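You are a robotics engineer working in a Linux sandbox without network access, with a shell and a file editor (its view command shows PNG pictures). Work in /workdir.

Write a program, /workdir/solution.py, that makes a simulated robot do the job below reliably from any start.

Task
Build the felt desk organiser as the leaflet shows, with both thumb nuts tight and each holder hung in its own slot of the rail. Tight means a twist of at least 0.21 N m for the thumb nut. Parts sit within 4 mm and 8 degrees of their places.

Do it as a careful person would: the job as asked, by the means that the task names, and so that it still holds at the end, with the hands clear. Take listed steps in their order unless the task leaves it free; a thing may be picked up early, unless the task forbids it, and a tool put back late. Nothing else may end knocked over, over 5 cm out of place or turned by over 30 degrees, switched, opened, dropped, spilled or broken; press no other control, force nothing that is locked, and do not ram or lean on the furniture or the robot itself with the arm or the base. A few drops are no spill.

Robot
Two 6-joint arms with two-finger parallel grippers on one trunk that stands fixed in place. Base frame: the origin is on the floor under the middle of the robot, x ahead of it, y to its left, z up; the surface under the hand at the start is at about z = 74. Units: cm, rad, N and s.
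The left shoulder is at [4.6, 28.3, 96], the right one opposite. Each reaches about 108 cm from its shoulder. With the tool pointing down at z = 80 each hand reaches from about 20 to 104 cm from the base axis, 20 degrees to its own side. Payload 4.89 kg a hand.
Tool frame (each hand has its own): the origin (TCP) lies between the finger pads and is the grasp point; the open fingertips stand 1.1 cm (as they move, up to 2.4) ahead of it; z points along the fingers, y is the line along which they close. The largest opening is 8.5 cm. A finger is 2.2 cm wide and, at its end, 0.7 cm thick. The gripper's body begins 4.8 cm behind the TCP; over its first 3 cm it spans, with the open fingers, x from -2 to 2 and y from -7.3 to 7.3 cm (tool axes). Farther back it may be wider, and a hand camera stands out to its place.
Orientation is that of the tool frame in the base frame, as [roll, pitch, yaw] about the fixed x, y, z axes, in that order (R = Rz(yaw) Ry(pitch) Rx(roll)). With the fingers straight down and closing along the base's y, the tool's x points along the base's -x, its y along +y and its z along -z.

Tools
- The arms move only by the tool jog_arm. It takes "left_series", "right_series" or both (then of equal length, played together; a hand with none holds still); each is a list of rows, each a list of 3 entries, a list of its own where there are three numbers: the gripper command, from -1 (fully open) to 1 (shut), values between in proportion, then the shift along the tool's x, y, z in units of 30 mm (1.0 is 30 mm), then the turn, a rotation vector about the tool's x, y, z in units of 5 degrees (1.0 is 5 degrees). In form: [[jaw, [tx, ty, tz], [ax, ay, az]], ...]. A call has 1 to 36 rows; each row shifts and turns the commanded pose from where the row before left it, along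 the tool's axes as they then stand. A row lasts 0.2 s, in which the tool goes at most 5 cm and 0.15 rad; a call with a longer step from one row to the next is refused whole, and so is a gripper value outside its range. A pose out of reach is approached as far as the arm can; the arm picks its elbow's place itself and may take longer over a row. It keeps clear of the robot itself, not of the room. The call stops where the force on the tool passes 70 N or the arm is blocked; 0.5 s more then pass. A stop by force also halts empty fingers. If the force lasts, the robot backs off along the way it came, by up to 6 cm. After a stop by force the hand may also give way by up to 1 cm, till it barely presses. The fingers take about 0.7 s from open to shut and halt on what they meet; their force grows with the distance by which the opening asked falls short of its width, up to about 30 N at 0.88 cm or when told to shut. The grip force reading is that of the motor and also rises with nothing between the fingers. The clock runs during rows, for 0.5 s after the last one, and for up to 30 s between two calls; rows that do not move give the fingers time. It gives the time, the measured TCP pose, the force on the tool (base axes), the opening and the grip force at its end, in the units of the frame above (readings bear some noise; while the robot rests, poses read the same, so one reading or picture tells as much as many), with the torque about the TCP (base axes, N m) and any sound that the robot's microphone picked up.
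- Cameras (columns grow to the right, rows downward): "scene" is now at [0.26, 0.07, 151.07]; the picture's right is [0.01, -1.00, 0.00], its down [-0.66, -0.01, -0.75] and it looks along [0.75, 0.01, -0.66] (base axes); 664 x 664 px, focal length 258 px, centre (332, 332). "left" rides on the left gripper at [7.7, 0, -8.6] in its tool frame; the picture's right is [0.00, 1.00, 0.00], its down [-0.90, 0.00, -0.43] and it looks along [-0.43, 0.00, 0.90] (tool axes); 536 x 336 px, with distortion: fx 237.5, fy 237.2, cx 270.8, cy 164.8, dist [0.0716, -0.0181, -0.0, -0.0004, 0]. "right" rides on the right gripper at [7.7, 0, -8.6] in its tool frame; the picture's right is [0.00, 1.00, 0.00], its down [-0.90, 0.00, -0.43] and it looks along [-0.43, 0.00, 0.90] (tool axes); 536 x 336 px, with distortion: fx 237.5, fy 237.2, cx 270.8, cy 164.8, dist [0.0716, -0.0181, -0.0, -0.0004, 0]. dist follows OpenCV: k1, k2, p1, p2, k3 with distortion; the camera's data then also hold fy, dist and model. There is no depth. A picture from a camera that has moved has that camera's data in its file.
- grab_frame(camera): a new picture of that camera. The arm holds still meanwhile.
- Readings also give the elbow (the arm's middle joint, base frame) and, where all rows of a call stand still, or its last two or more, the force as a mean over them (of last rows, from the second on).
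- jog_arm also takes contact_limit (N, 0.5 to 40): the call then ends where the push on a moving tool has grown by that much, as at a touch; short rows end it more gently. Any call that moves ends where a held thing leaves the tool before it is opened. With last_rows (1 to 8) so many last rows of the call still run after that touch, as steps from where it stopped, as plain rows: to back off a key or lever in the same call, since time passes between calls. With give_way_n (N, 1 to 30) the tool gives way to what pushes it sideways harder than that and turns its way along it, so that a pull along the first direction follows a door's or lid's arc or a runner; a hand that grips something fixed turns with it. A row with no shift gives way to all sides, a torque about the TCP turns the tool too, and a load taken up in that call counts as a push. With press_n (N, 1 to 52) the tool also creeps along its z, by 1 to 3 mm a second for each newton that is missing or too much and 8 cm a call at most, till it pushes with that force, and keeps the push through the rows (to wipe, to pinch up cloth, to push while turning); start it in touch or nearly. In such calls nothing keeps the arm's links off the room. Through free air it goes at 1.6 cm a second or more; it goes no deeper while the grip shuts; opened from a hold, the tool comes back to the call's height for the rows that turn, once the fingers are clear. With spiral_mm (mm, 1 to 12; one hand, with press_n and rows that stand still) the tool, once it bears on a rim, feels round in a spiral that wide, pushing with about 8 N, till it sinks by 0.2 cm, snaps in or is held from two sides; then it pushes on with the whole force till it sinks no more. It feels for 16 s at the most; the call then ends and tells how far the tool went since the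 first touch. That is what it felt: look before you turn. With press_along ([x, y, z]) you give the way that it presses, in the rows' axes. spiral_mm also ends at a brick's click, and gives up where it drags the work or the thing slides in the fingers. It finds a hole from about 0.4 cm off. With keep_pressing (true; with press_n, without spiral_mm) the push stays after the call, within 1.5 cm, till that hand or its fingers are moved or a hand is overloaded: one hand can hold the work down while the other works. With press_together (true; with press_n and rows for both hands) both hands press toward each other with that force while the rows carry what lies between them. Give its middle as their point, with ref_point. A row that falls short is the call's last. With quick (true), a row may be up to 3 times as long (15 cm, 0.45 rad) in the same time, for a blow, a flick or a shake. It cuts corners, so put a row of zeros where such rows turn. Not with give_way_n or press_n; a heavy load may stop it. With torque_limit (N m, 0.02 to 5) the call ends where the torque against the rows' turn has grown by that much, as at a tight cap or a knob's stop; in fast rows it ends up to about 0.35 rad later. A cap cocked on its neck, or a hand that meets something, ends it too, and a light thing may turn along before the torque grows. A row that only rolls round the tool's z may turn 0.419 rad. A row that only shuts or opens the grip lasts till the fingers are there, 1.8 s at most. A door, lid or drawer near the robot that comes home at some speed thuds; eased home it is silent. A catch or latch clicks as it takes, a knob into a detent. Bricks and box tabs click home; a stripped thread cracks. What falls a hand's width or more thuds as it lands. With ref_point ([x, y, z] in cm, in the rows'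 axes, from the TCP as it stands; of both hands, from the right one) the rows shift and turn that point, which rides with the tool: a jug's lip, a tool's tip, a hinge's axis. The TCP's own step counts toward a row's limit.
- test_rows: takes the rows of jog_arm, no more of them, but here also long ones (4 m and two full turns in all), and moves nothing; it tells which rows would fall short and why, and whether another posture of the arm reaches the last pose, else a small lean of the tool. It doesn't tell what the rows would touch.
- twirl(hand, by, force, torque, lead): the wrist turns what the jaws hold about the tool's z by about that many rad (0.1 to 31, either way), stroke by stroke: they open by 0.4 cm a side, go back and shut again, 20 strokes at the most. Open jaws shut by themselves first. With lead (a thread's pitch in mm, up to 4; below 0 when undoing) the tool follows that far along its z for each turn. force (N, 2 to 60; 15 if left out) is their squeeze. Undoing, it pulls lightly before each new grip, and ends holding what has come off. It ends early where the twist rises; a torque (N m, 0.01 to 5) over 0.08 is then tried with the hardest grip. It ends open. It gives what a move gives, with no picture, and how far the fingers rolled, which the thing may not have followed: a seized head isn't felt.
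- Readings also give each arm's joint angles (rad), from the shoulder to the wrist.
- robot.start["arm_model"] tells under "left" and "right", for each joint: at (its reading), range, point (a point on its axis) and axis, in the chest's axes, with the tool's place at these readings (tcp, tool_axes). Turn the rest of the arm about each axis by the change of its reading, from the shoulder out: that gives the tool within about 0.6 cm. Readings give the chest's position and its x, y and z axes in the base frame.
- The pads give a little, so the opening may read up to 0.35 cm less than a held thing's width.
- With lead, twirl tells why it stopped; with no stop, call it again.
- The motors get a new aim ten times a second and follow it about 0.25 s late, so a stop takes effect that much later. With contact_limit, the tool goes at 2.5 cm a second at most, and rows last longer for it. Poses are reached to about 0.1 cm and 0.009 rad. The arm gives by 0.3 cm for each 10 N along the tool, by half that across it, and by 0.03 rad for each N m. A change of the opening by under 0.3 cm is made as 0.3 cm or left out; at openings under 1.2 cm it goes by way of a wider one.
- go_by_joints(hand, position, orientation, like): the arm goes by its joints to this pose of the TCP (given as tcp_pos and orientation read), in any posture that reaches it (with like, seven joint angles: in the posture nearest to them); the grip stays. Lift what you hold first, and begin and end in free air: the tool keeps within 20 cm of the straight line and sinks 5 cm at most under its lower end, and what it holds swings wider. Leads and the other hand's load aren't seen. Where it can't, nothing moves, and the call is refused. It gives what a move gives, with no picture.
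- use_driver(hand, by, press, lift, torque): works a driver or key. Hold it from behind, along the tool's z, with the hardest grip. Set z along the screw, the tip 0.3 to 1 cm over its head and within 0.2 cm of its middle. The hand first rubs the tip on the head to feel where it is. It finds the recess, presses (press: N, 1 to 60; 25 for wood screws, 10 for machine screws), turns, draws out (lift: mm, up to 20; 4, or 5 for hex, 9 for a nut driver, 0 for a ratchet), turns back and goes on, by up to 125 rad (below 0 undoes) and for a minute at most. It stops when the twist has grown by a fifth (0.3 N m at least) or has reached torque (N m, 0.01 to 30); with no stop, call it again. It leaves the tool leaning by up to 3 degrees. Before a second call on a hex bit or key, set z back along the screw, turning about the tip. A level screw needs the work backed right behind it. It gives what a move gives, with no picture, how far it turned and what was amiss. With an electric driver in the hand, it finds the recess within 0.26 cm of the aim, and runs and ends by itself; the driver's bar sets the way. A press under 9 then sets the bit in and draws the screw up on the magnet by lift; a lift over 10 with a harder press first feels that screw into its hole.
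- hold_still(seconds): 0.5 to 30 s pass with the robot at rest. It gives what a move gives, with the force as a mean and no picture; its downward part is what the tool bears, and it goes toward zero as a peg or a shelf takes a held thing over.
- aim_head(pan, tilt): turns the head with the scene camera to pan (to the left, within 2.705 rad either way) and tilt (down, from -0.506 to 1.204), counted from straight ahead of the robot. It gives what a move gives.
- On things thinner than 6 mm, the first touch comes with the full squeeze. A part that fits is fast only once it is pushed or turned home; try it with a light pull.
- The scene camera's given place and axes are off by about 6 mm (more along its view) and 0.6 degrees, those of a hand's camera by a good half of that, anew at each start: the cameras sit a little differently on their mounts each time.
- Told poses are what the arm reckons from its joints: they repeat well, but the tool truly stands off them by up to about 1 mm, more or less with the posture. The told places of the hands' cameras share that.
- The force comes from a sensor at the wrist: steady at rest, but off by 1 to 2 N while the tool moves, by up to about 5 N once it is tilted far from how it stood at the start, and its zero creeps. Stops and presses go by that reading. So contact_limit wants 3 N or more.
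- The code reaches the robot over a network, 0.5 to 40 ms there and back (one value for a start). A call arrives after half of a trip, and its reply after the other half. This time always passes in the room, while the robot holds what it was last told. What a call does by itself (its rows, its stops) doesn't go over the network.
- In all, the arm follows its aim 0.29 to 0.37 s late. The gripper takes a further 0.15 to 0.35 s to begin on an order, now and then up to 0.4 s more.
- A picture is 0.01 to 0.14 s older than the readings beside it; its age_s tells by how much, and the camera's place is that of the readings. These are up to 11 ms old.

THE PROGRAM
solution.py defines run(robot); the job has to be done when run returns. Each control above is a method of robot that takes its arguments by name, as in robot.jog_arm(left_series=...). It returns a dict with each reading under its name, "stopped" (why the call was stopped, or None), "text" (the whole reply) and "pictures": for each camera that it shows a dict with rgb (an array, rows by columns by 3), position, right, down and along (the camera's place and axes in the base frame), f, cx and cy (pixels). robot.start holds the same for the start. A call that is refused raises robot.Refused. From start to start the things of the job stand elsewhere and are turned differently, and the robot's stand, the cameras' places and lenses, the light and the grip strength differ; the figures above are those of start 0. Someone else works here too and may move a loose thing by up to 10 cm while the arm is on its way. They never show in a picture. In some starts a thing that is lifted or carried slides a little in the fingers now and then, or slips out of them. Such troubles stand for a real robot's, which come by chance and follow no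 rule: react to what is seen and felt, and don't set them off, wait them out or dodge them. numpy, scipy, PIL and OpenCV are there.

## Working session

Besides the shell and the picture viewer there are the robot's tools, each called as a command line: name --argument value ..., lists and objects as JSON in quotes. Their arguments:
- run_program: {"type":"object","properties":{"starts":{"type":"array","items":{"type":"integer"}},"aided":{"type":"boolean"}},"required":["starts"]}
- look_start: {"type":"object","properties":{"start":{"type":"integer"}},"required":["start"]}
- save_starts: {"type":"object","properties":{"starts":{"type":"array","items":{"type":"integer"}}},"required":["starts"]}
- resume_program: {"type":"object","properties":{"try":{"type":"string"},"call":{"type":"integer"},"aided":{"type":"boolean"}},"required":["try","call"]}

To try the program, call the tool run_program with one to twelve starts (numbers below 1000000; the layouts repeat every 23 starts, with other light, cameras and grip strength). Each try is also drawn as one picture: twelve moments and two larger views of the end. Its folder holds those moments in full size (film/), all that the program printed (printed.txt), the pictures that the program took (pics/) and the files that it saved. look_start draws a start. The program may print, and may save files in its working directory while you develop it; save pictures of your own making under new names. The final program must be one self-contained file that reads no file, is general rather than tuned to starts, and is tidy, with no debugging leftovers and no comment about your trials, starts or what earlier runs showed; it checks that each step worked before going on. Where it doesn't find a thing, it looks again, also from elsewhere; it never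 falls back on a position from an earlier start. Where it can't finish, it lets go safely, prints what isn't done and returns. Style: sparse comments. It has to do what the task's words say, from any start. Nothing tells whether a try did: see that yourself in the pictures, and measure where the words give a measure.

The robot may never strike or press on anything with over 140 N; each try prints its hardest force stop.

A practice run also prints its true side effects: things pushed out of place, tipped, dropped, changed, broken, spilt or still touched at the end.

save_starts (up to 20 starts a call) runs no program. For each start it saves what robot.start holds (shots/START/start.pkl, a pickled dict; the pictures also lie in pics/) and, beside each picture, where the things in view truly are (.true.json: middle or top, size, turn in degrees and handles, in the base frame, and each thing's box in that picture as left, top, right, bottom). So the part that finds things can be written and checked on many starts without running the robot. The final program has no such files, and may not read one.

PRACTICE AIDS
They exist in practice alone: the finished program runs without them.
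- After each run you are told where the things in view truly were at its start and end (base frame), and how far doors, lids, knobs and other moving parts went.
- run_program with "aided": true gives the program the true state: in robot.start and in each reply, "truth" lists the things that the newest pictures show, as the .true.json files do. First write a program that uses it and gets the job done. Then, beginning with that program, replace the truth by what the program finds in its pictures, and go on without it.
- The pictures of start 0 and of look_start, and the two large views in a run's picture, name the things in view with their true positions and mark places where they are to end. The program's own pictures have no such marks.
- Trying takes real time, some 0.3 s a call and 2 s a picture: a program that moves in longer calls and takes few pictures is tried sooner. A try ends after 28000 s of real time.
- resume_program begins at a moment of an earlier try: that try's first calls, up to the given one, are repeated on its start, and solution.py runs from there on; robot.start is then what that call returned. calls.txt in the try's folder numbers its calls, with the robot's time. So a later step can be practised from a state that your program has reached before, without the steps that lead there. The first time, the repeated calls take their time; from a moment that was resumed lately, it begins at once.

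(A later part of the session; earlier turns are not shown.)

```bash
cd /workdir; ls; wc -l dev/src/*; cat dev/build.sh dev/dbg.sh; cat dev/src/a_geometry.py dev/src/b_parts.py
```

```text
__pycache__
dev
pics
runs
shots
solution.py
start0
tools
view
   181 dev/src/a_geometry.py
   276 dev/src/b_parts.py
   529 dev/src/c_vision.py
   269 dev/src/d_motion.py
   223 dev/src/e_looking.py
   284 dev/src/f_handling.py
   445 dev/src/g_building.py
  2207 total
#!/bin/sh
cat /workdir/dev/src/[a-y]_*.py > /workdir/dev/sol.py
#!/bin/sh
# dbg.sh [state.pkl] : development build into solution.py
sh /workdir/dev/build.sh; cat /workdir/dev/sol.py /workdir/dev/z_debug.py > /workdir/solution.py
[ -n "$1" ] && sed -i "s|^RESUME = None|RESUME = '/workdir/runs/$1'|" /workdir/solution.py
python -m py_compile /workdir/solution.py
"""Builds the felt desk organiser. Lengths are in cm, poses are 4x4 matrices in the base frame."""
from contextlib import suppress
from functools import cached_property, partial
from itertools import islice, product

import cv2
import numpy as np
from numpy.linalg import inv, norm
from scipy.linalg import block_diag
from scipy.spatial import ConvexHull
from scipy.spatial.transform import Rotation

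TABLE = 74.0
X, Y, Z = EYE = np.eye(3)
DOWN = np.diag([-1.0, 1.0, -1.0])
RNG = np.random.default_rng(0)


# Geometry

def rot(vector):
    vector = np.asarray(vector, float)
    return Rotation.from_rotvec(vector.reshape(-1, 3)).as_matrix().reshape(vector.shape + (3,))


def about(axis, degrees):
    return rot(np.radians(degrees)[..., None] * axis)


def rotvec(R):
    return Rotation.from_matrix(R[..., :3, :3].reshape(-1, 3, 3)).as_rotvec().reshape(R.shape[:-2] + (3,))


def pose(p=(0, 0, 0), R=EYE):
    p = np.asarray(p, float)
    T = np.zeros(np.broadcast_shapes(p.shape[:-1], R.shape[:-2]) + (4, 4))
    T[..., :3, :3], T[..., :3, 3], T[..., 3, 3] = R, p, 1
    return T


def carry(T, points):
    return points @ T[..., :3, :3].swapaxes(-1, -2) + T[..., None, :3, 3]


def place(T, point):
    return T[..., :3, :3] @ np.asarray(point, float) + T[..., :3, 3]


def unit(v):
    return v / np.maximum(norm(v, axis=-1, keepdims=True), 1e-9)


def dot(a, b):
    return (a * b).sum(-1)


def nudged(T, step, pivot):
    """T shifted by step[:3] and turned by step[3:] about a point, all in base axes."""
    R = rot(step[..., 3:])
    return pose(pivot + step[..., :3] - (R @ pivot[..., None])[..., 0], R) @ T


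def apart(A, B, point=(0, 0, 0)):
    """Distance at a point and angle in degrees between two poses."""
    return norm(place(A, point) - place(B, point), axis=-1), np.degrees(norm(rotvec(inv(A) @ B), axis=-1))


class Solids:
    """Rounded boxes: poses (..., n, 4, 4) and sizes (..., n, 4), three half lengths and a radius."""

    def __init__(self, T, size):
        self.T, self.size = T, size

    @classmethod
    def boxes(cls, rows):
        rows = np.array([list(r) + [0] * (7 - len(r)) for r in rows], float).reshape(-1, 7)
        low, high, radius = rows[:, 0:6:2], rows[:, 1:6:2], rows[:, 6:]
        return cls(pose((low + high) / 2), np.c_[(high - low) / 2 - radius, radius])

    @classmethod
    def join(cls, groups):
        groups = list(groups)
        batch = np.broadcast_shapes(*(g.T.shape[:-3] for g in groups))
        return cls(np.concatenate([np.broadcast_to(g.T, batch + g.T.shape[-3:]) for g in groups], -3),
                   np.concatenate([np.broadcast_to(g.size, batch + g.size.shape[-2:]) for g in groups], -2))

    def __add__(self, other):
        return Solids.join([self, other])

    def __getitem__(self, which):
        return Solids(self.T[..., which, :, :], self.size[..., which, :])

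    def at(self, T):
        return Solids(T[..., None, :, :] @ self.T, self.size)

    def flat(self):
        return Solids(self.T.reshape(-1, 4, 4), np.broadcast_to(self.size, self.T.shape[:-2] + (4,)).reshape(-1, 4))

    def corners(self):
        signs = np.array(list(product((-1, 1), repeat=3)))
        return carry(self.T, signs * (self.size[..., None, :3] + self.size[..., None, 3:]))

    def lowest(self):
        return (self.T[..., 2, 3] - dot(abs(self.T[..., 2, :3]), self.size[..., :3]) - self.size[..., 3]).min(-1)

    def gap(self, fixed, far=3.0):
        """Clearance to fixed solids for each pose of this batch."""
        own = self.flat()
        gaps = [own[i:i + 2000].gaps(fixed, far) for i in range(0, len(own.T) + 1, 2000)]
        return np.concatenate(gaps).reshape(self.T.shape[:-2]).min(-1)

    def gaps(self, fixed, far):
        """Each box's clearance to the fixed solids, by separating axes."""
        turn, half = fixed.T[:, :3, :3], fixed.size[:, :3]
        centre = (self.T[None, :, :3, 3] - fixed.T[:, None, :3, 3]) @ turn
        outside = centre - np.clip(centre, -half[:, None], half[:, None])
        reach = norm(self.size[:, :3], axis=1) + self.size[:, 3] + fixed.size[:, 3:] + far
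        j, i = np.nonzero(dot(outside, outside) < reach ** 2)
        sides = self.T[i, :3, :3].swapaxes(1, 2) @ turn[j]
        crossed = np.cross(EYE[None, :, None], sides[:, None]).reshape(-1, 9, 3)
        axes = np.concatenate([np.broadcast_to(EYE, sides.shape), sides, crossed, outside[j, i][:, None]], 1)
        length = norm(axes, axis=2)
        space = (abs(axes @ centre[j, i][..., None]) - abs(axes) @ half[j][..., None]
                 - abs(axes @ sides.swapaxes(1, 2)) @ self.size[i, :3, None])[..., 0]
        space = np.where(length > 1e-4, space / np.maximum(length, 1e-4), -np.inf).max(1)
        result = np.full(len(self.T), float(far))
        np.minimum.at(result, i, space - self.size[i, 3] - fixed.size[j, 3])
        return result

    def contain(self, points):
        inside = np.zeros(len(points), bool)
        for T, size in zip(self.T, self.size):
            inside |= (abs((points - T[:3, 3]) @ T[:3, :3]) < size[:3] + size[3]).all(1)
        return inside

    def hide(self, points, eye, grow=-0.04):
        """Which points are out of the eye's sight."""
        turn, half = self.T[:, :3, :3], self.size[:, :3] + 0.75 * self.size[:, 3:] + grow
        mid = points.mean(0)
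        way = unit(mid - eye)
        along = np.clip((self.T[:, :3, 3] - eye) @ way, 0, norm(mid - eye))
        off = norm(self.T[:, :3, 3] - eye - along[:, None] * way, axis=1)
        near = off < norm(half, axis=1) + norm(points - mid, axis=1).max()
        turn, half, centre = turn[near], half[near][:, None], self.T[near][:, None, :3, 3]
        start = (eye - centre) @ turn
        ray = (points - eye) @ turn
        ray[abs(ray) < 1e-9] = 1e-9
        middle, spread = -start / ray, abs(half / ray)
        a, b = middle - spread, middle + spread
        enter = np.maximum(np.maximum(a[..., 0], a[..., 1]), a[..., 2])
        leave = np.minimum(np.minimum(b[..., 0], b[..., 1]), b[..., 2])
        return ((leave > np.maximum(enter, 0)) & (enter < 1)).any(0)


NOTHING = Solids.boxes([])


def tip_ahead(width):
    return np.sqrt(32.5 - (width / 2 - 0.6) ** 2) - 3.27


def hand_solids(width, spare=0.0):
    """The gripper as it opens from a width by some more, in the tool frame; fingers first, the camera last."""
    w, t, wide = width / 2, tip_ahead(width), min(width + spare, 8.5) / 2
    sides = [(1.1, wide + 0.8, t - 1.0, t), (1.1, wide + 1.4, t - 3.9, t - 1.0), (2.0, wide + 1.7, -4.8, t - 3.8),
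             (1.4, wide + 3.1, -4.8, t - 4.4)]
    rows = [(-x, x, *sorted((s * w, s * y)), low, high) for x, y, low, high in sides for s in (-1, 1)]
    links, body = 4.8 + 0.6 * wide, 6.5 + 0.2 * wide
    return Solids.boxes(rows + [(-1.4, 1.4, -links, links, -5.5, t - 5.8), (-2, 2, -body, body, -9.5, -4.8),
                                (-3.8, 3.8, -3.8, 3.8, -16, -7.6, 2.6), (-5.3, -2.5, -2, 2, -12.8, -9.1),
                                (3, 10.1, -2.4, 2.4, -13.2, -8.5)])


def between(A, B, t):
    t = np.asarray(t, float)[..., None]
    return pose(A[..., :3, 3] * (1 - t) + B[..., :3, 3] * t, A[..., :3, :3] @ rot(rotvec(inv(A) @ B) * t))


def straight(A, B, step=1.0):
    distance, angle = apart(A, B)
    return between(A, B, np.linspace(0, 1, 2 + int(distance / step + angle / 4)))


# Parts. An edge sample is a point, its tangent and, on a cylinder's outline, a signed radius.

ROD, PLATE, RIB, POST_TOP, ROD_TOP = 15.55, 0.9, 1.5, 16.2, 18.1


def line(a, b, radius=0.0):
    a, b = np.array(a, float), np.array(b, float)
    length = norm(b - a)
    n = int(np.ceil(min(length / 0.3, 3 + length / 0.9)))
    points = a + (np.arange(n)[:, None] + 1) / (n + 1) * (b - a)
    return np.vstack([np.c_[points, np.tile([*unit(b - a), r], (n, 1))] for r in {radius, -radius}])


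def ring(x, y, z, radius, n=10):
    a = np.arange(n) * 2 * np.pi / n
    c, s, o = np.cos(a), np.sin(a), np.zeros(n)
    return np.c_[x + radius * c, y + radius * s, o + z, -s, c, o, o]


def rim(x0, x1, y0, y1, z, corner=0.0):
    return np.vstack([line((x0 + corner, y, z), (x1 - corner, y, z)) for y in (y0, y1)]
                     + [line((x, y0 + corner, z), (x, y1 - corner, z)) for x in (x0, x1)])


def block(x0, x1, y0, y1, z0, z1, corner=0.0):
    uprights = [line((x, y, z0), (x, y, z1), corner)
                for x in (x0 + corner, x1 - corner) for y in (y0 + corner, y1 - corner)]
    return np.vstack([rim(x0, x1, y0, y1, z, corner) for z in (z0, z1)] + uprights)


def chain(*points):
    return np.vstack([line(a, b) for a, b in zip(points, points[1:])])


class Shape:
    """A kind of part. A grip is (closing axis, its two faces, where the pads may bear, where to aim them)."""

    def __init__(self, colour, boxes, edges, grips=(), twins=(), middle=None):
        self.colour, self.grips = colour, grips
        self.solids = Solids.boxes(boxes)
        self.edges = np.vstack(edges)
        self.corners = self.solids.corners().reshape(-1, 3)
        half, centres = self.solids.size[:, :3] + self.solids.size[:, 3:], self.solids.T[:, :3, 3]
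        self.weight_at = np.average(centres, 0, half.prod(1))
        box = RNG.choice(len(half), 80, p=half.prod(1) / half.prod(1).sum())
        self.filling = centres[box] + half[box] * RNG.uniform(-1, 1, (80, 3))
        self.middle = (self.corners.min(0) + self.corners.max(0)) / 2 if middle is None else np.array(middle)
        self.radius = norm(self.corners - self.middle, axis=1).max()
        self.twins = self.turned([EYE, *twins])
        self.rests = self.resting_poses()

    @cached_property
    def grasps(self):
        return grasps_of(self)

    def turned(self, rotations):
        R = np.array(rotations)
        return pose(self.middle - R @ self.middle, R)

    def resting_poses(self):
        """The ways it can lie on a level top, the upright one first."""
        hull = ConvexHull(self.corners)
        planes = np.unique(hull.equations.round(3), axis=0)
        rests = []
        for plane in sorted(planes, key=lambda p: p[2]):
            up = -unit(plane[:3])
            if any((self.twins[:, :3, :3] @ T[2, :3] @ up).max() > 0.999 for T in rests):
                continue
            T = pose(R=Rotation.align_vectors([Z], [up])[0].as_matrix())
            points = carry(T, self.corners)
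            T[:3, 3] = -np.r_[place(T, self.middle)[:2], points[:, 2].min()]
            points, weight = carry(T, self.corners), place(T, self.weight_at)
            foot = ConvexHull(points[points[:, 2] < 0.03, :2]).equations
            if -(foot @ np.r_[weight[:2], 1]).max() > 0.06 * weight[2]:
                rests.append(T)
        return np.array(rests)


class Grasps:
    """Ways to hold a shape: tool poses in its frame, with their widths and how poor they are."""

    def __init__(self, groups):
        self.T, self.width, self.poor = map(np.concatenate, zip(*groups))

    def hands(self, which, spare):
        widths, index = np.unique(self.width[which], return_inverse=True)
        hands = [hand_solids(w, spare) for w in widths]
        return Solids(np.array([h.T for h in hands])[index], np.array([h.size for h in hands])[index])


def grasps_of(shape):
    found = []
    pad = np.mgrid[-1:1.01:0.125, -3.4:0:0.125].reshape(2, -1).T
    for axis, (low, high), patches, aims in shape.grips:
        width, plane = high - low, np.delete(EYE, axis, 0)
        tips, ways, poor = [], [], []
        for aim, angle in product(aims, np.radians(np.arange(0, 360, 15))):
            way = np.array([np.cos(angle), np.sin(angle)])
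            ahead = np.sign(way) * (np.arange(2) == abs(way).argmax())
            deepest = ((shape.corners @ plane.T - aim) @ ahead).max() - 0.2 - 1.1 * abs(way).min()
            for depth in np.unique(np.minimum((-0.2, 0.5, 1.2), deepest / abs(way).max())):
                tip = aim + depth * way
                a, b = (tip + pad @ [[-way[1], way[0]], way]).T
                on = np.any([(a > p[0]) & (a < p[1]) & (b > p[2]) & (b < p[3]) for p in patches], 0)
                if on.sum() / 64 > 0.7:
                    lever = norm(np.array([a[on].mean(), b[on].mean()]) - plane @ shape.weight_at)
                    tips.append(tip @ plane + EYE[axis] * (low + high) / 2)
                    ways.append(way @ plane)
                    poor.append(0.35 / np.sqrt(a[on].var() + b[on].var()) + 64 / on.sum() + 0.15 * lever)
        tips, ways, poor = np.array(tips), np.array(ways), np.array(poor)
        for closing in (EYE[axis], -EYE[axis]):
            R = np.stack([np.cross(closing, ways), closing + 0 * ways, ways], 2)
            T = pose(tips - ways * tip_ahead(width), R)
            ok = hand_solids(width + 0.2).at(T).gap(shape.solids) > 0.05
            turns = shape.twins[:12:2] if shape is NUT else shape.twins[:1]
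            found += [(turn @ T[ok], np.full(ok.sum(), width), poor[ok]) for turn in turns]
    return Grasps(found)


HALF_TURNS = [about(axis, 180) for axis in EYE]


def base_shape():
    plate, rib = (-17.25, 17.25, -6.83, 3.15, 0, PLATE), (-14.5, 14.5, -0.43, 0.43, PLATE, RIB)
    rods = [(x - 0.3, x + 0.3, -0.3, 0.3, PLATE - 0.3, ROD_TOP, 0.3) for x in (-ROD, ROD)]
    edges = [block(*plate, 1.0), block(*rib)] + [line((x, 0, PLATE + 0.3), (x, 0, 17), 0.29) for x in (-ROD, ROD)]
    return Shape("dark", [plate, rib] + rods, edges, middle=(0, -1.84, 0.4))


def post_shape():
    h = POST_TOP - PLATE
    edges = [ring(0, 0, h, 0.35), ring(0, 0, 0, 0.55)]
    for z, w in ((0, 0.5), (h, 0.73)):
        corners = [(1, w), (1.8, w), (1.8, 1.1), (-1, 1.1), (-1, -1.1), (1.8, -1.1), (1.8, -w), (1, -w), (1, w)]
        edges.append(chain(*[(x, y, z) for x, y in corners]))
    for s in (-1, 1):
        edges += [line((x, s * 1.1, 0), (x, s * 1.1, h)) for x in (-1, 1.8)]
        edges += [chain((x, s * 0.5, 0), (x, s * 0.5, h - 0.8), (x, s * 0.73, h)) for x in (1.0, 1.8)]
    heights = (13.5, 11.5, 8.5)
    grips = [(1, (-1.1, 1.1), [(-1, 1.8, 0, h)], [(0.3, z) for z in heights]),
             (0, (-1.0, 1.8), [(-1.1, 1.1, 0, h)], [(0, z) for z in heights])]
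    return Shape("metal", [(-1, 1, -1.1, 1.1, 0, h), (1, 1.8, 0.55, 1.1, 0, h), (1, 1.8, -1.1, -0.55, 0, h)],
                 edges, grips)


ALONG = (0, -3, 3, -7, 7)


def panel_shape(colour, h, thickness=0.9):
    box = (-14.4, 14.4, -thickness / 2, thickness / 2, 0, h)
    grips = [(1, (-0.45, 0.45), [(-14.4, 14.4, 0, h)], list(product(ALONG, (1.8, h - 1.8)))),
             (2, (0, h), [(-14.4, 14.4, -0.45, 0.45)], list(product(ALONG, [0])))]
    return Shape(colour, [box], [block(*box)], grips, HALF_TURNS)


def bar_shape():
    box = (-16.7, 16.7, -1.1, 1.1, 0, 1)
    holes = [ring(x, 0, z, 0.37) for x in (-ROD, ROD) for z in (-0.001, 1.001)]
    grips = [(1, (-1.1, 1.1), [(-16.7, 16.7, 0, 1)], list(product(ALONG, [0.5]))),
             (2, (0, 1), [(-16.7, 16.7, -1.1, 1.1)], list(product(ALONG, [0])))]
    return Shape("white", [box], [block(*box)] + holes, grips, HALF_TURNS)


SLOTS = {"cable hook": 10.15, "marker pocket": 3.38, "clip dish": -3.38, "pen cup": -10.15}


def rail_shape():
    edges = [line((-14.4, 0.45, z), (14.4, 0.45, z)) for z in (0, 2.4)]
    edges += [line((-13.4, -1.2, z), (13.4, -1.2, z)) for z in (0, 2.2)]
    for s in (-1, 1):
        corners = [(s * 14.4, 0.45), (s * 14.4, -0.45), (s * 13.4, -0.45), (s * 13.4, -1.2)]
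        edges += [chain(*[(x, y, z) for x, y in corners]) for z in (0, 2.4)]
        edges += [line((x, y, 0), (x, y, 2.4)) for x, y in corners]
    edges += [rim(x - 1.34, x + 1.34, -0.92, -0.45, z) for x in SLOTS.values() for z in (0, 2.4)]
    grips = [(1, (-1.2, 0.45), [(-13.4, 13.4, 0, 2.2)], list(product(ALONG, [1.2]))),
             (2, (0, 2.4), [(-14.4, 14.4, -0.45, 0.45)], list(product(ALONG, [0])))]
    return Shape("metal", [(-14.4, 14.4, -0.45, 0.45, 0, 2.4), (-13.4, 13.4, -1.2, -0.45, 0, 2.3)], edges, grips)


def nut_shape():
    edges = [ring(0, 0, 1.6, 1.35, 24), ring(0, 0, 0.5, 1.37, 24), ring(0, 0, 0, 0.8, 12), ring(0, 0, -0.001, 0.38, 8),
             line((0, 0, 0.5), (0, 0, 1.6), 1.38), line((0, 0, 0), (0, 0, 0.5), 0.8)]
    shape = Shape("dark", [(-1.4, 1.4, -1.4, 1.4, 0.5, 1.6, 0.55), (-0.8, 0.8, -0.8, 0.8, 0, 0.8, 0.4)], edges,
                  [(1, (-1.4, 1.4), [(-0.8, 0.8, 0.5, 1.6)], [(0, 0.95)])], about(Z, np.arange(15, 360, 15)))
    shape.rests = pose([(0, 0, 0), (0, 0, 1.6), (-1.05, 0, 1.38)], about(Y, np.array([0, 180, 90])))
    return shape


def hanger(h):
    """The bridge and the tapered tongue on a holder's back."""
    edges = [line((-1.2, 0.73, h), (1.2, 0.73, h)), line((-0.95, 0.6, h - 1.88), (0.95, 0.6, h - 1.88))]
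    for s in (-1, 1):
        edges += [chain((s * 1.2, 0, h), (s * 1.2, 0.73, h), (s * 1.2, 0.73, h - 1.5), (s * 0.95, 0.6, h - 1.88)),
                  line((s * 1.2, 0.45, h - 0.28), (s * 1.2, 0.45, h - 1.5))]
    return [(-1.2, 1.2, 0, 0.73, h - 0.28, h), (-1.2, 1.2, 0.45, 0.73, h - 1.55, h),
            (-0.95, 0.95, 0.55, 0.63, h - 1.85, h)], edges


def holder_shape(colour, d, h):
    boxes, edges = hanger(h)
    boxes += [(-2.05, 2.05, -0.2, 0, 0, h), (-2.05, 2.05, -d, 0.2 - d, 0, h), (-2.2, 2.2, 0.1 - d, -0.1, 0, 0.2),
              (-2.3, -2.1, 0.25 - d, -0.25, 0, h), (2.1, 2.3, 0.25 - d, -0.25, 0, h)]
    outer = block(-2.29, 2.29, -d, 0, 0, h, 0.4)
    edges += [outer[(outer[:, 1] < -0.01) | (outer[:, 2] < h - 0.01) | (abs(outer[:, 0]) > 1.2)],
              rim(-2.1, 2.1, 0.19 - d, -0.19, h, 0.3)]
    aims = [(y, z) for y in (-d / 2, -2.1) for z in (h - 1.5, h / 2, 1.3)]
    grips = [(0, (-2.3, 2.3), [(0.3 - d, -0.3, 0, h)], aims),
             (1, (-d, 0), [(-2, 2, 0, h - 1.6)], [(x, z) for x in (-1, 0, 1) for z in (0.8, h / 2 - 0.6)]),
             (1, (-d, 0.73), [(-1.2, 1.2, h - 1.5, h)], [(0, h - 1.2)])]
    return Shape(colour, boxes, edges, grips, middle=(0, -d / 2, h / 2))


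def hook_shape():
    w, d, t, h = 1.39, 3.33, 0.37, 5.0
    boxes, edges = hanger(h)
    walls = [(-t, 0, 0, h), (-d, 0, 0, 0.55), (-d, t - d, 0, 2.3)]
    profile = [(0, 0), (0, h), (-t, h), (-t, 0.55), (t - d, 0.55), (t - d, 2.3), (-d, 2.3), (-d, 0), (0, 0)]
    edges += [chain(*[(x, y, z) for y, z in profile]) for x in (-w, w)]
    edges += [line((-w, y, z), (w, y, z)) for y, z in profile[2:]]
    grips = [(0, (-w, w), walls, [(-2.4, 0.7), (-1.7, 1.0), (-0.9, 0.8), (-0.2, 2.5)]),
             (1, (-d, 0), [(-w, w, 0, 2.3)], [(x, 1.1) for x in (-0.6, 0, 0.6)])]
    return Shape("red", boxes + [(-w, w, *wall) for wall in walls], edges, grips, middle=(0, -d / 2, h / 2))


def fixture_shape(boxes, colour="wood"):
    return Shape(colour, boxes, [block(*box) for box in boxes])


POST, NUT = post_shape(), nut_shape()
SHAPES = {"base": base_shape(), "wide panel": panel_shape("blue", 7.2), "narrow panel": panel_shape("teal", 5.0),
          "top bar": bar_shape(), "rail": rail_shape(), "first post": POST, "second post": POST,
          "pen cup": holder_shape("orange", 4.15, 7.5), "clip dish": holder_shape("yellow", 3.95, 3.2),
          "marker pocket": holder_shape("green", 2.78, 5.5), "cable hook": hook_shape(),
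          "first nut": NUT, "second nut": NUT}
SQUEEZED = {"wide panel": panel_shape("blue", 7.2, 0.64), "narrow panel": panel_shape("teal", 5.0, 0.64)}
LEAFLET = fixture_shape([(-21.5, 21.5, -0.3, 9, 0, 30)], "white")
PEG_HOLDER = fixture_shape([(-5.5, 5.5, -3, 3, 0, 1.8)] + [(x - .3, x + .3, -.3, .3, 1.8, 4.1) for x in (-3.25, 3.25)])
SLOTTED_HOLDER = fixture_shape([(x - 1.5, x + 1.5, -6.4, 6.2, 0, 2.2) for x in (-6, 6)])


class Thing:
    """A part or fixture with its believed pose. Parts that are mounted on it move with it."""

    def __init__(self, name, shape, T=None):
        self.name, self.shape, self.T, self.lost = name, shape, T, T is None
        self.form, self.mounted, self.shots, self.searches = shape, [], [], 0

    def move(self, T):
        for part in self.mounted:
            part.T = T @ inv(self.T) @ part.T
        self.T = T

    def copy_at(self, T):
        twin = Thing(self.name, self.shape, self.T)
        twin.form, twin.mounted = self.form, [part.copy_at(part.T) for part in self.mounted]
        twin.move(T)
        return twin

    def solids(self):
        return Solids.join(t.form.solids.at(t.T) for t in [self] + self.mounted)

    def edges(self):
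        return np.vstack([np.c_[carry(t.T, t.form.edges[:, :3]), t.form.edges[:, 3:6] @ t.T[:3, :3].T,
                                t.form.edges[:, 6]] for t in [self] + self.mounted])

    def centre(self):
        return place(self.T, self.shape.middle)

    def lowest(self):
        return self.shape.solids.at(self.T).lowest()


def solids_of(things):
    return Solids.join([NOTHING] + [t.solids() for t in things])
```

```bash
cd /workdir; cat dev/src/d_motion.py
```

```text
# Moving

CAMERA = pose((7.69, 0, -8.62), np.array([[0, 1, 0], [-0.9028, 0, -0.4301], [-0.4301, 0, 0.9028]]).T)
TOP = Solids.boxes([(40, 140, -150, 150, TABLE - 10, TABLE)])
LINKS = np.array([[0, 0, 6, 4.2], [0, 0, 6, 4.2], [0, 0, 7, 4.4], [0, 0, 19.6, 5.2]])
REACH = 80.6


class Trouble(Exception):
    """A step did not work; it may be tried again."""


class NoWay(Trouble):
    """There is no clear path or no grasp."""


class Lost(Trouble):
    """A part is not where it was believed to be."""

    def __init__(self, part, how):
        super().__init__(f"the {part.name} {how}")
        part.lost = True


class Arm:
    def __init__(self, name):
        self.name, self.side = name, 1 if name == "left" else -1
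        self.shoulder = np.array([6.0, 42.0 * self.side, 96.0])
        self.home = pose((50, 42 * self.side, 110), DOWN)
        self.camera, self.width, self.asked = Camera(), 8.5, 8.5
        self.T = self.aim = self.load = self.free_load = self.part = self.hold = self.span = None
        self.shunned = []

    def joints(self, T):
        """The arm's plane (radial, normal), the middle wrist axis, and the wrist's root from the shoulder."""
        wrist = T[..., :3, 3] - 24.22 * T[..., :3, 2] - self.shoulder
        span = np.maximum(np.hypot(wrist[..., 0], wrist[..., 1]), 13.4)
        heading = np.arctan2(wrist[..., 1], wrist[..., 0]) + self.side * np.arcsin(13.36 / span)
        radial = np.stack([np.cos(heading), np.sin(heading), 0 * heading], -1)
        normal = np.cross(Z, radial)
        axis = np.cross(T[..., :3, 2], normal)
        return radial, normal, axis, wrist - 9.98 * unit(axis)

    def posture(self, T):
        """How far the arm is stretched, the roll of its last joint, and whether it can take the pose."""
        radial, normal, axis, root = self.joints(T)
        stretch = np.hypot(dot(root, radial), root[..., 2])
        roll = np.arctan2(dot(T[..., :3, 1], axis), -dot(T[..., :3, 0], axis))
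        lean = self.side * dot(T[..., :3, 2], normal)
        ok = (stretch < REACH) & (dot(root, radial) > 15) & (abs(roll) < 2.97) & (lean < 0.8) & (lean > -0.94)
        return stretch, roll, ok

    def links(self, T):
        radial, normal, axis, root = self.joints(T)
        axis, out = unit(axis), dot(root, radial)
        stretch = np.clip(np.hypot(out, root[..., 2]), 5, 81.6)
        rise = np.arctan2(root[..., 2], out) + np.arccos((42.5 ** 2 + stretch ** 2 - 39.2 ** 2) / (85 * stretch))
        elbow = 42.5 * (np.cos(rise)[..., None] * radial + np.sin(rise)[..., None] * Z) - 0.7 * self.side * normal
        end = root + 12.66 * self.side * normal
        parts = [(T[..., :3, 3] - 20 * T[..., :3, 2] - self.shoulder, T[..., :3, 2], axis),
                 (root + 4 * axis, axis, normal), (root + 7 * self.side * normal, normal, axis),
                 ((end + elbow) / 2, unit(end - elbow), normal)]
        return Solids(np.stack([pose(self.shoulder + p, np.stack([x, np.cross(z, x), z], -1))
                                for p, z, x in parts], -3), LINKS)

    def solids(self, T=None, loaded=True):
        T = self.T if T is None else T
        solids = self.links(T) + hand_solids(self.width).at(T)
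        return solids + self.part.shape.solids.at(T @ self.hold) if self.part and loaded else solids

    def grip(self, part, grasp, width):
        self.part, self.hold, self.span, part.shots = part, inv(grasp), width, []
        if width < 1:
            part.form = SQUEEZED.get(part.name, part.shape)

    def release(self):
        part, self.part = self.part, None
        if part:
            part.form = part.shape
        return part

    def is_home(self):
        return apart(self.T, self.home)[0] < 3

    def can_follow(self, path):
        _, roll, ok = self.posture(path)
        return ok[1:].all() and abs(np.diff(roll)).max() < 1

    def swing(self, A, B, long_way, bulge):
        """A path from A to B that turns about the vertical and keeps within reach."""
        x, y, z, w = Rotation.from_matrix(B[:3, :3] @ A[:3, :3].T).as_quat()
        yaw = (2 * np.arctan2(z, w) + np.pi) % (2 * np.pi) - np.pi
        yaw -= long_way * np.sign(yaw) * 2 * np.pi
        lean = rotvec(rot(-yaw * Z) @ B[:3, :3] @ A[:3, :3].T)
        t = np.linspace(0, 1, 4 + int((apart(A, B)[0] + 2 * norm(bulge)) / 1.6 + 12 * (abs(yaw) + norm(lean))))[:, None]
        path = pose(A[:3, 3] * (1 - t) + B[:3, 3] * t + np.sin(np.pi * t) * bulge,
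                    rot(t * yaw * Z) @ rot(t * lean) @ A[:3, :3])
        path[1:-1] = self.pulled_in(path[1:-1], max(REACH - 1.5, *self.posture(np.array([A, B]))[0]))
        return path

    def pulled_in(self, T, limit=REACH - 0.7):
        for _ in range(3):
            T = pose(-self.joints(T)[0] * np.maximum(self.posture(T)[0] - limit, 0)[..., None]) @ T
        return T

    def routes(self, goal, obstacles, room):
        """Clear paths to the goal as their legs: up, across and down. Short ones that carry over the table lead."""
        start_gap, goal_gap = self.solids(np.array([self.T, goal])).gap(obstacles)
        rises, known = (0, 3, 6, 10, 15, 21, 28), {}

        def upright(T, rise, gap):
            if (id(T), rise) not in known:
                path = straight(T, self.pulled_in(pose(rise * Z) @ T) if rise else T)
                clear = self.can_follow(path) and self.solids(path).gap(obstacles).min() > min(gap - 0.12, 0.8)
                known[id(T), rise] = path if clear or not rise else None
            return known[id(T), rise]

        bulges = np.array([(0, 0, 0), (-10, 0, 0), (-20, 0, 0), (-12, 14, 0), (-12, -14, 0), (-32, 0, 0),
                           (6, 0, 0)])
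        choices = sorted(product(rises, rises, (0, 1), bulges),
                         key=lambda c: c[0] + c[1] + 25 * c[2] + 1.2 * norm(c[3]))
        detours = [(*RNG.choice(rises[:6], 2), RNG.random() < 0.2, RNG.normal((0, 0, 3), (12, 12, 4))) for _ in range(900)]
        passes = [(1.8, 4, choices), (0.9, 4, choices), (0.9, 4, detours[:150])] * bool(self.part)
        passes += [(1.8, 0, choices), (0.7, 0, choices), (0.7, 0, detours)]
        for margin, inland, (first, last, long_way, bulge) in ((*p[:2], c) for p in passes for c in p[2]):
            up, down = upright(self.T, first, start_gap), upright(goal, last, goal_gap)
            if up is None or down is None:
                continue
            path = self.swing(up[-1], down[-1], long_way, bulge)
            if inland:
                border = room(place(path @ self.hold, self.part.shape.middle))
                if border.min() < min(inland, border[0] - 1, border[-1] - 1):
                    continue
            if not self.can_follow(path) or self.solids(path[::5]).gap(obstacles).min() < min(start_gap, goal_gap, 0.5):
                continue
            steps = np.arange(len(path))
            needed = np.minimum(margin, np.minimum(start_gap - 0.05 + 0.3 * steps + first,
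                                                   goal_gap - 0.05 + 0.3 * steps[::-1] + last))
            if (self.solids(path).gap(obstacles) > needed).all():
                yield [leg for leg, needed in ((up, first), (path, True), (down[::-1], last)) if needed]

    def rows(self, poses):
        steps = inv(poses[:-1]) @ poses[1:]
        return [[1 - self.asked / 4.25, (T[:3, 3] / 3).tolist(), (np.degrees(rotvec(T)) / 5).tolist()] for T in steps]


def timed(start, legs, pace):
    """A pose for each row along the legs, each leg eased at both ends; pace is in cm a row."""
    poses = [start[None]]
    for leg in legs:
        leg = np.concatenate([poses[-1][-1:], leg[1:]])
        distance, angle = apart(leg[:-1], leg[1:])
        done = np.r_[0, np.cumsum(np.maximum(distance / pace, angle / min(7.5, 2.5 * pace)) + 1e-6)]
        t = np.linspace(0, 1, int(1.4 * done[-1]) + 2)[1:]
        at = np.interp((t - 0.4 * np.sin(2 * np.pi * t) / (2 * np.pi)) * done[-1], done, np.arange(len(leg)))
        i = np.minimum(at.astype(int), len(leg) - 2)
        poses.append(between(leg[i], leg[i + 1], at - i))
    return np.concatenate(poses)


class Workbench:
    """The robot and what it believes about the things on the table."""

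    def __init__(self, robot):
        self.robot = robot
        self.left, self.right = self.arms = Arm("left"), Arm("right")
        self.parts = {name: Thing(name, shape) for name, shape in SHAPES.items()}
        self.base = self.parts["base"]
        self.fixtures, self.table, self.bare, self.misses = [], None, None, 0
        self.read(robot.start, True)

    def other(self, arm):
        return self.right if arm is self.left else self.left

    def free_arms(self):
        return [arm for arm in self.arms if not arm.part]

    def things(self, *but):
        """Everything with a known pose; what is mounted counts as part of the base."""
        return [t for t in self.fixtures + list(self.parts.values())
                if not t.lost and t not in but and t not in self.base.mounted]

    def holder(self, part):
        return next((arm for arm in self.arms if arm.part is part), None)

    def obstacles(self, arm, *but):
        return TOP + solids_of(self.things(arm.part, *but)) + self.other(arm).solids(loaded=False)

    def room(self, points):
        """How far points are from the table's edge."""
        cells = np.clip(((points[..., :2] - CORNER[:2]) / CELL).round().astype(int), 0, CELLS[:2] - 1)
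        return self.bare[cells[..., 0], cells[..., 1]]

    def read(self, reply, anew=False):
        """Takes in a reply. After a stop the robot aims at the pose that it has."""
        for arm in self.arms:
            R = Rotation.from_euler("xyz", reply[arm.name + "_orientation"]).as_matrix()
            arm.T, arm.width = pose(reply[arm.name + "_tcp_pos"], R), reply[arm.name + "_opening"]
            arm.load = np.r_[reply[arm.name + "_ft_force"], reply[arm.name + "_moment"]]
            if anew or reply["stopped"]:
                arm.aim = arm.T
            if arm.part:
                arm.part.T = arm.T @ arm.hold
        for arm in self.arms:
            if arm.part and arm.width < arm.asked + 0.07:
                raise Lost(arm.release(), f"slipped out of the {arm.name} hand")
        return reply

    def jog(self, paths, **limits):
        """Moves one or both arms by the steps between poses, and tells why they were stopped."""
        for i in range(0, max(map(len, paths.values())) - 1, 36):
            pieces = {arm: path[i:i + 37] for arm, path in paths.items()}
            reply = self.robot.jog_arm(**{arm.name + "_series": arm.rows(p) for arm, p in pieces.items()}, **limits)
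            for arm, piece in pieces.items():
                arm.aim = arm.aim @ inv(piece[0]) @ piece[-1]
            if self.read(reply)["stopped"]:
                return reply["stopped"]
            for arm in paths:
                distance, angle = apart(arm.aim, arm.T)
                if distance > 1.5 or angle > 5:
                    orientation = Rotation.from_matrix(arm.T[:3, :3]).as_euler("xyz")
                    self.read(self.robot.go_by_joints(hand=arm.name, position=arm.T[:3, 3].tolist(),
                                                      orientation=orientation.tolist()), True)
                    return "it fell short"
        return None

    def glide(self, arm, goal, pace=1.5, **limits):
        return self.jog({arm: timed(arm.T, [straight(arm.T, goal)], pace)}, **limits)

    def feel(self, arm):
        """The steady force and moment on the hand."""
        self.read(self.robot.hold_still(seconds=1.0))
        return arm.load

    def jaws(self, arm, width):
        arm.asked = float(np.clip(width, 0, 8.5))
        self.jog({arm: np.array([arm.T, arm.T])})

    def find_way(self, arm, goal, tries):
        """A path that is clear of the things and that the robot says it can follow, or None."""
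        for legs in islice(arm.routes(goal, self.obstacles(arm), self.room), tries):
            path = timed(arm.aim, legs, 3.2 if arm.part else 4.4)
            rows = arm.rows(path[np.linspace(0, len(path) - 1, min(len(path), 37)).astype(int)])
            if "fall short" not in self.robot.test_rows(**{arm.name + "_series": rows})["text"]:
                return path
        return None

    def travel(self, arm, goal, insist=True):
        distance, angle = apart(arm.T, goal)
        if distance < 0.5 and angle < 1.5:
            return
        other, path = self.other(arm), self.find_way(arm, goal, 25 if insist else 4)
        for idle in (other, arm):
            if path is None and insist and not idle.part and goal is not arm.home and not idle.is_home():
                self.withdraw(idle)
                path = self.find_way(arm, goal, 25)
        stopped = "it has no clear way" if path is None else self.jog({arm: path})
        if stopped:
            arm.shunned += [goal] * insist
            raise NoWay(f"the {arm.name} arm did not get there: {stopped}")

    def withdraw(self, arm):
        self.travel(arm, arm.home)

    def make_room(self, arm):
        if not self.other(arm).part:
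            self.withdraw(self.other(arm))
```

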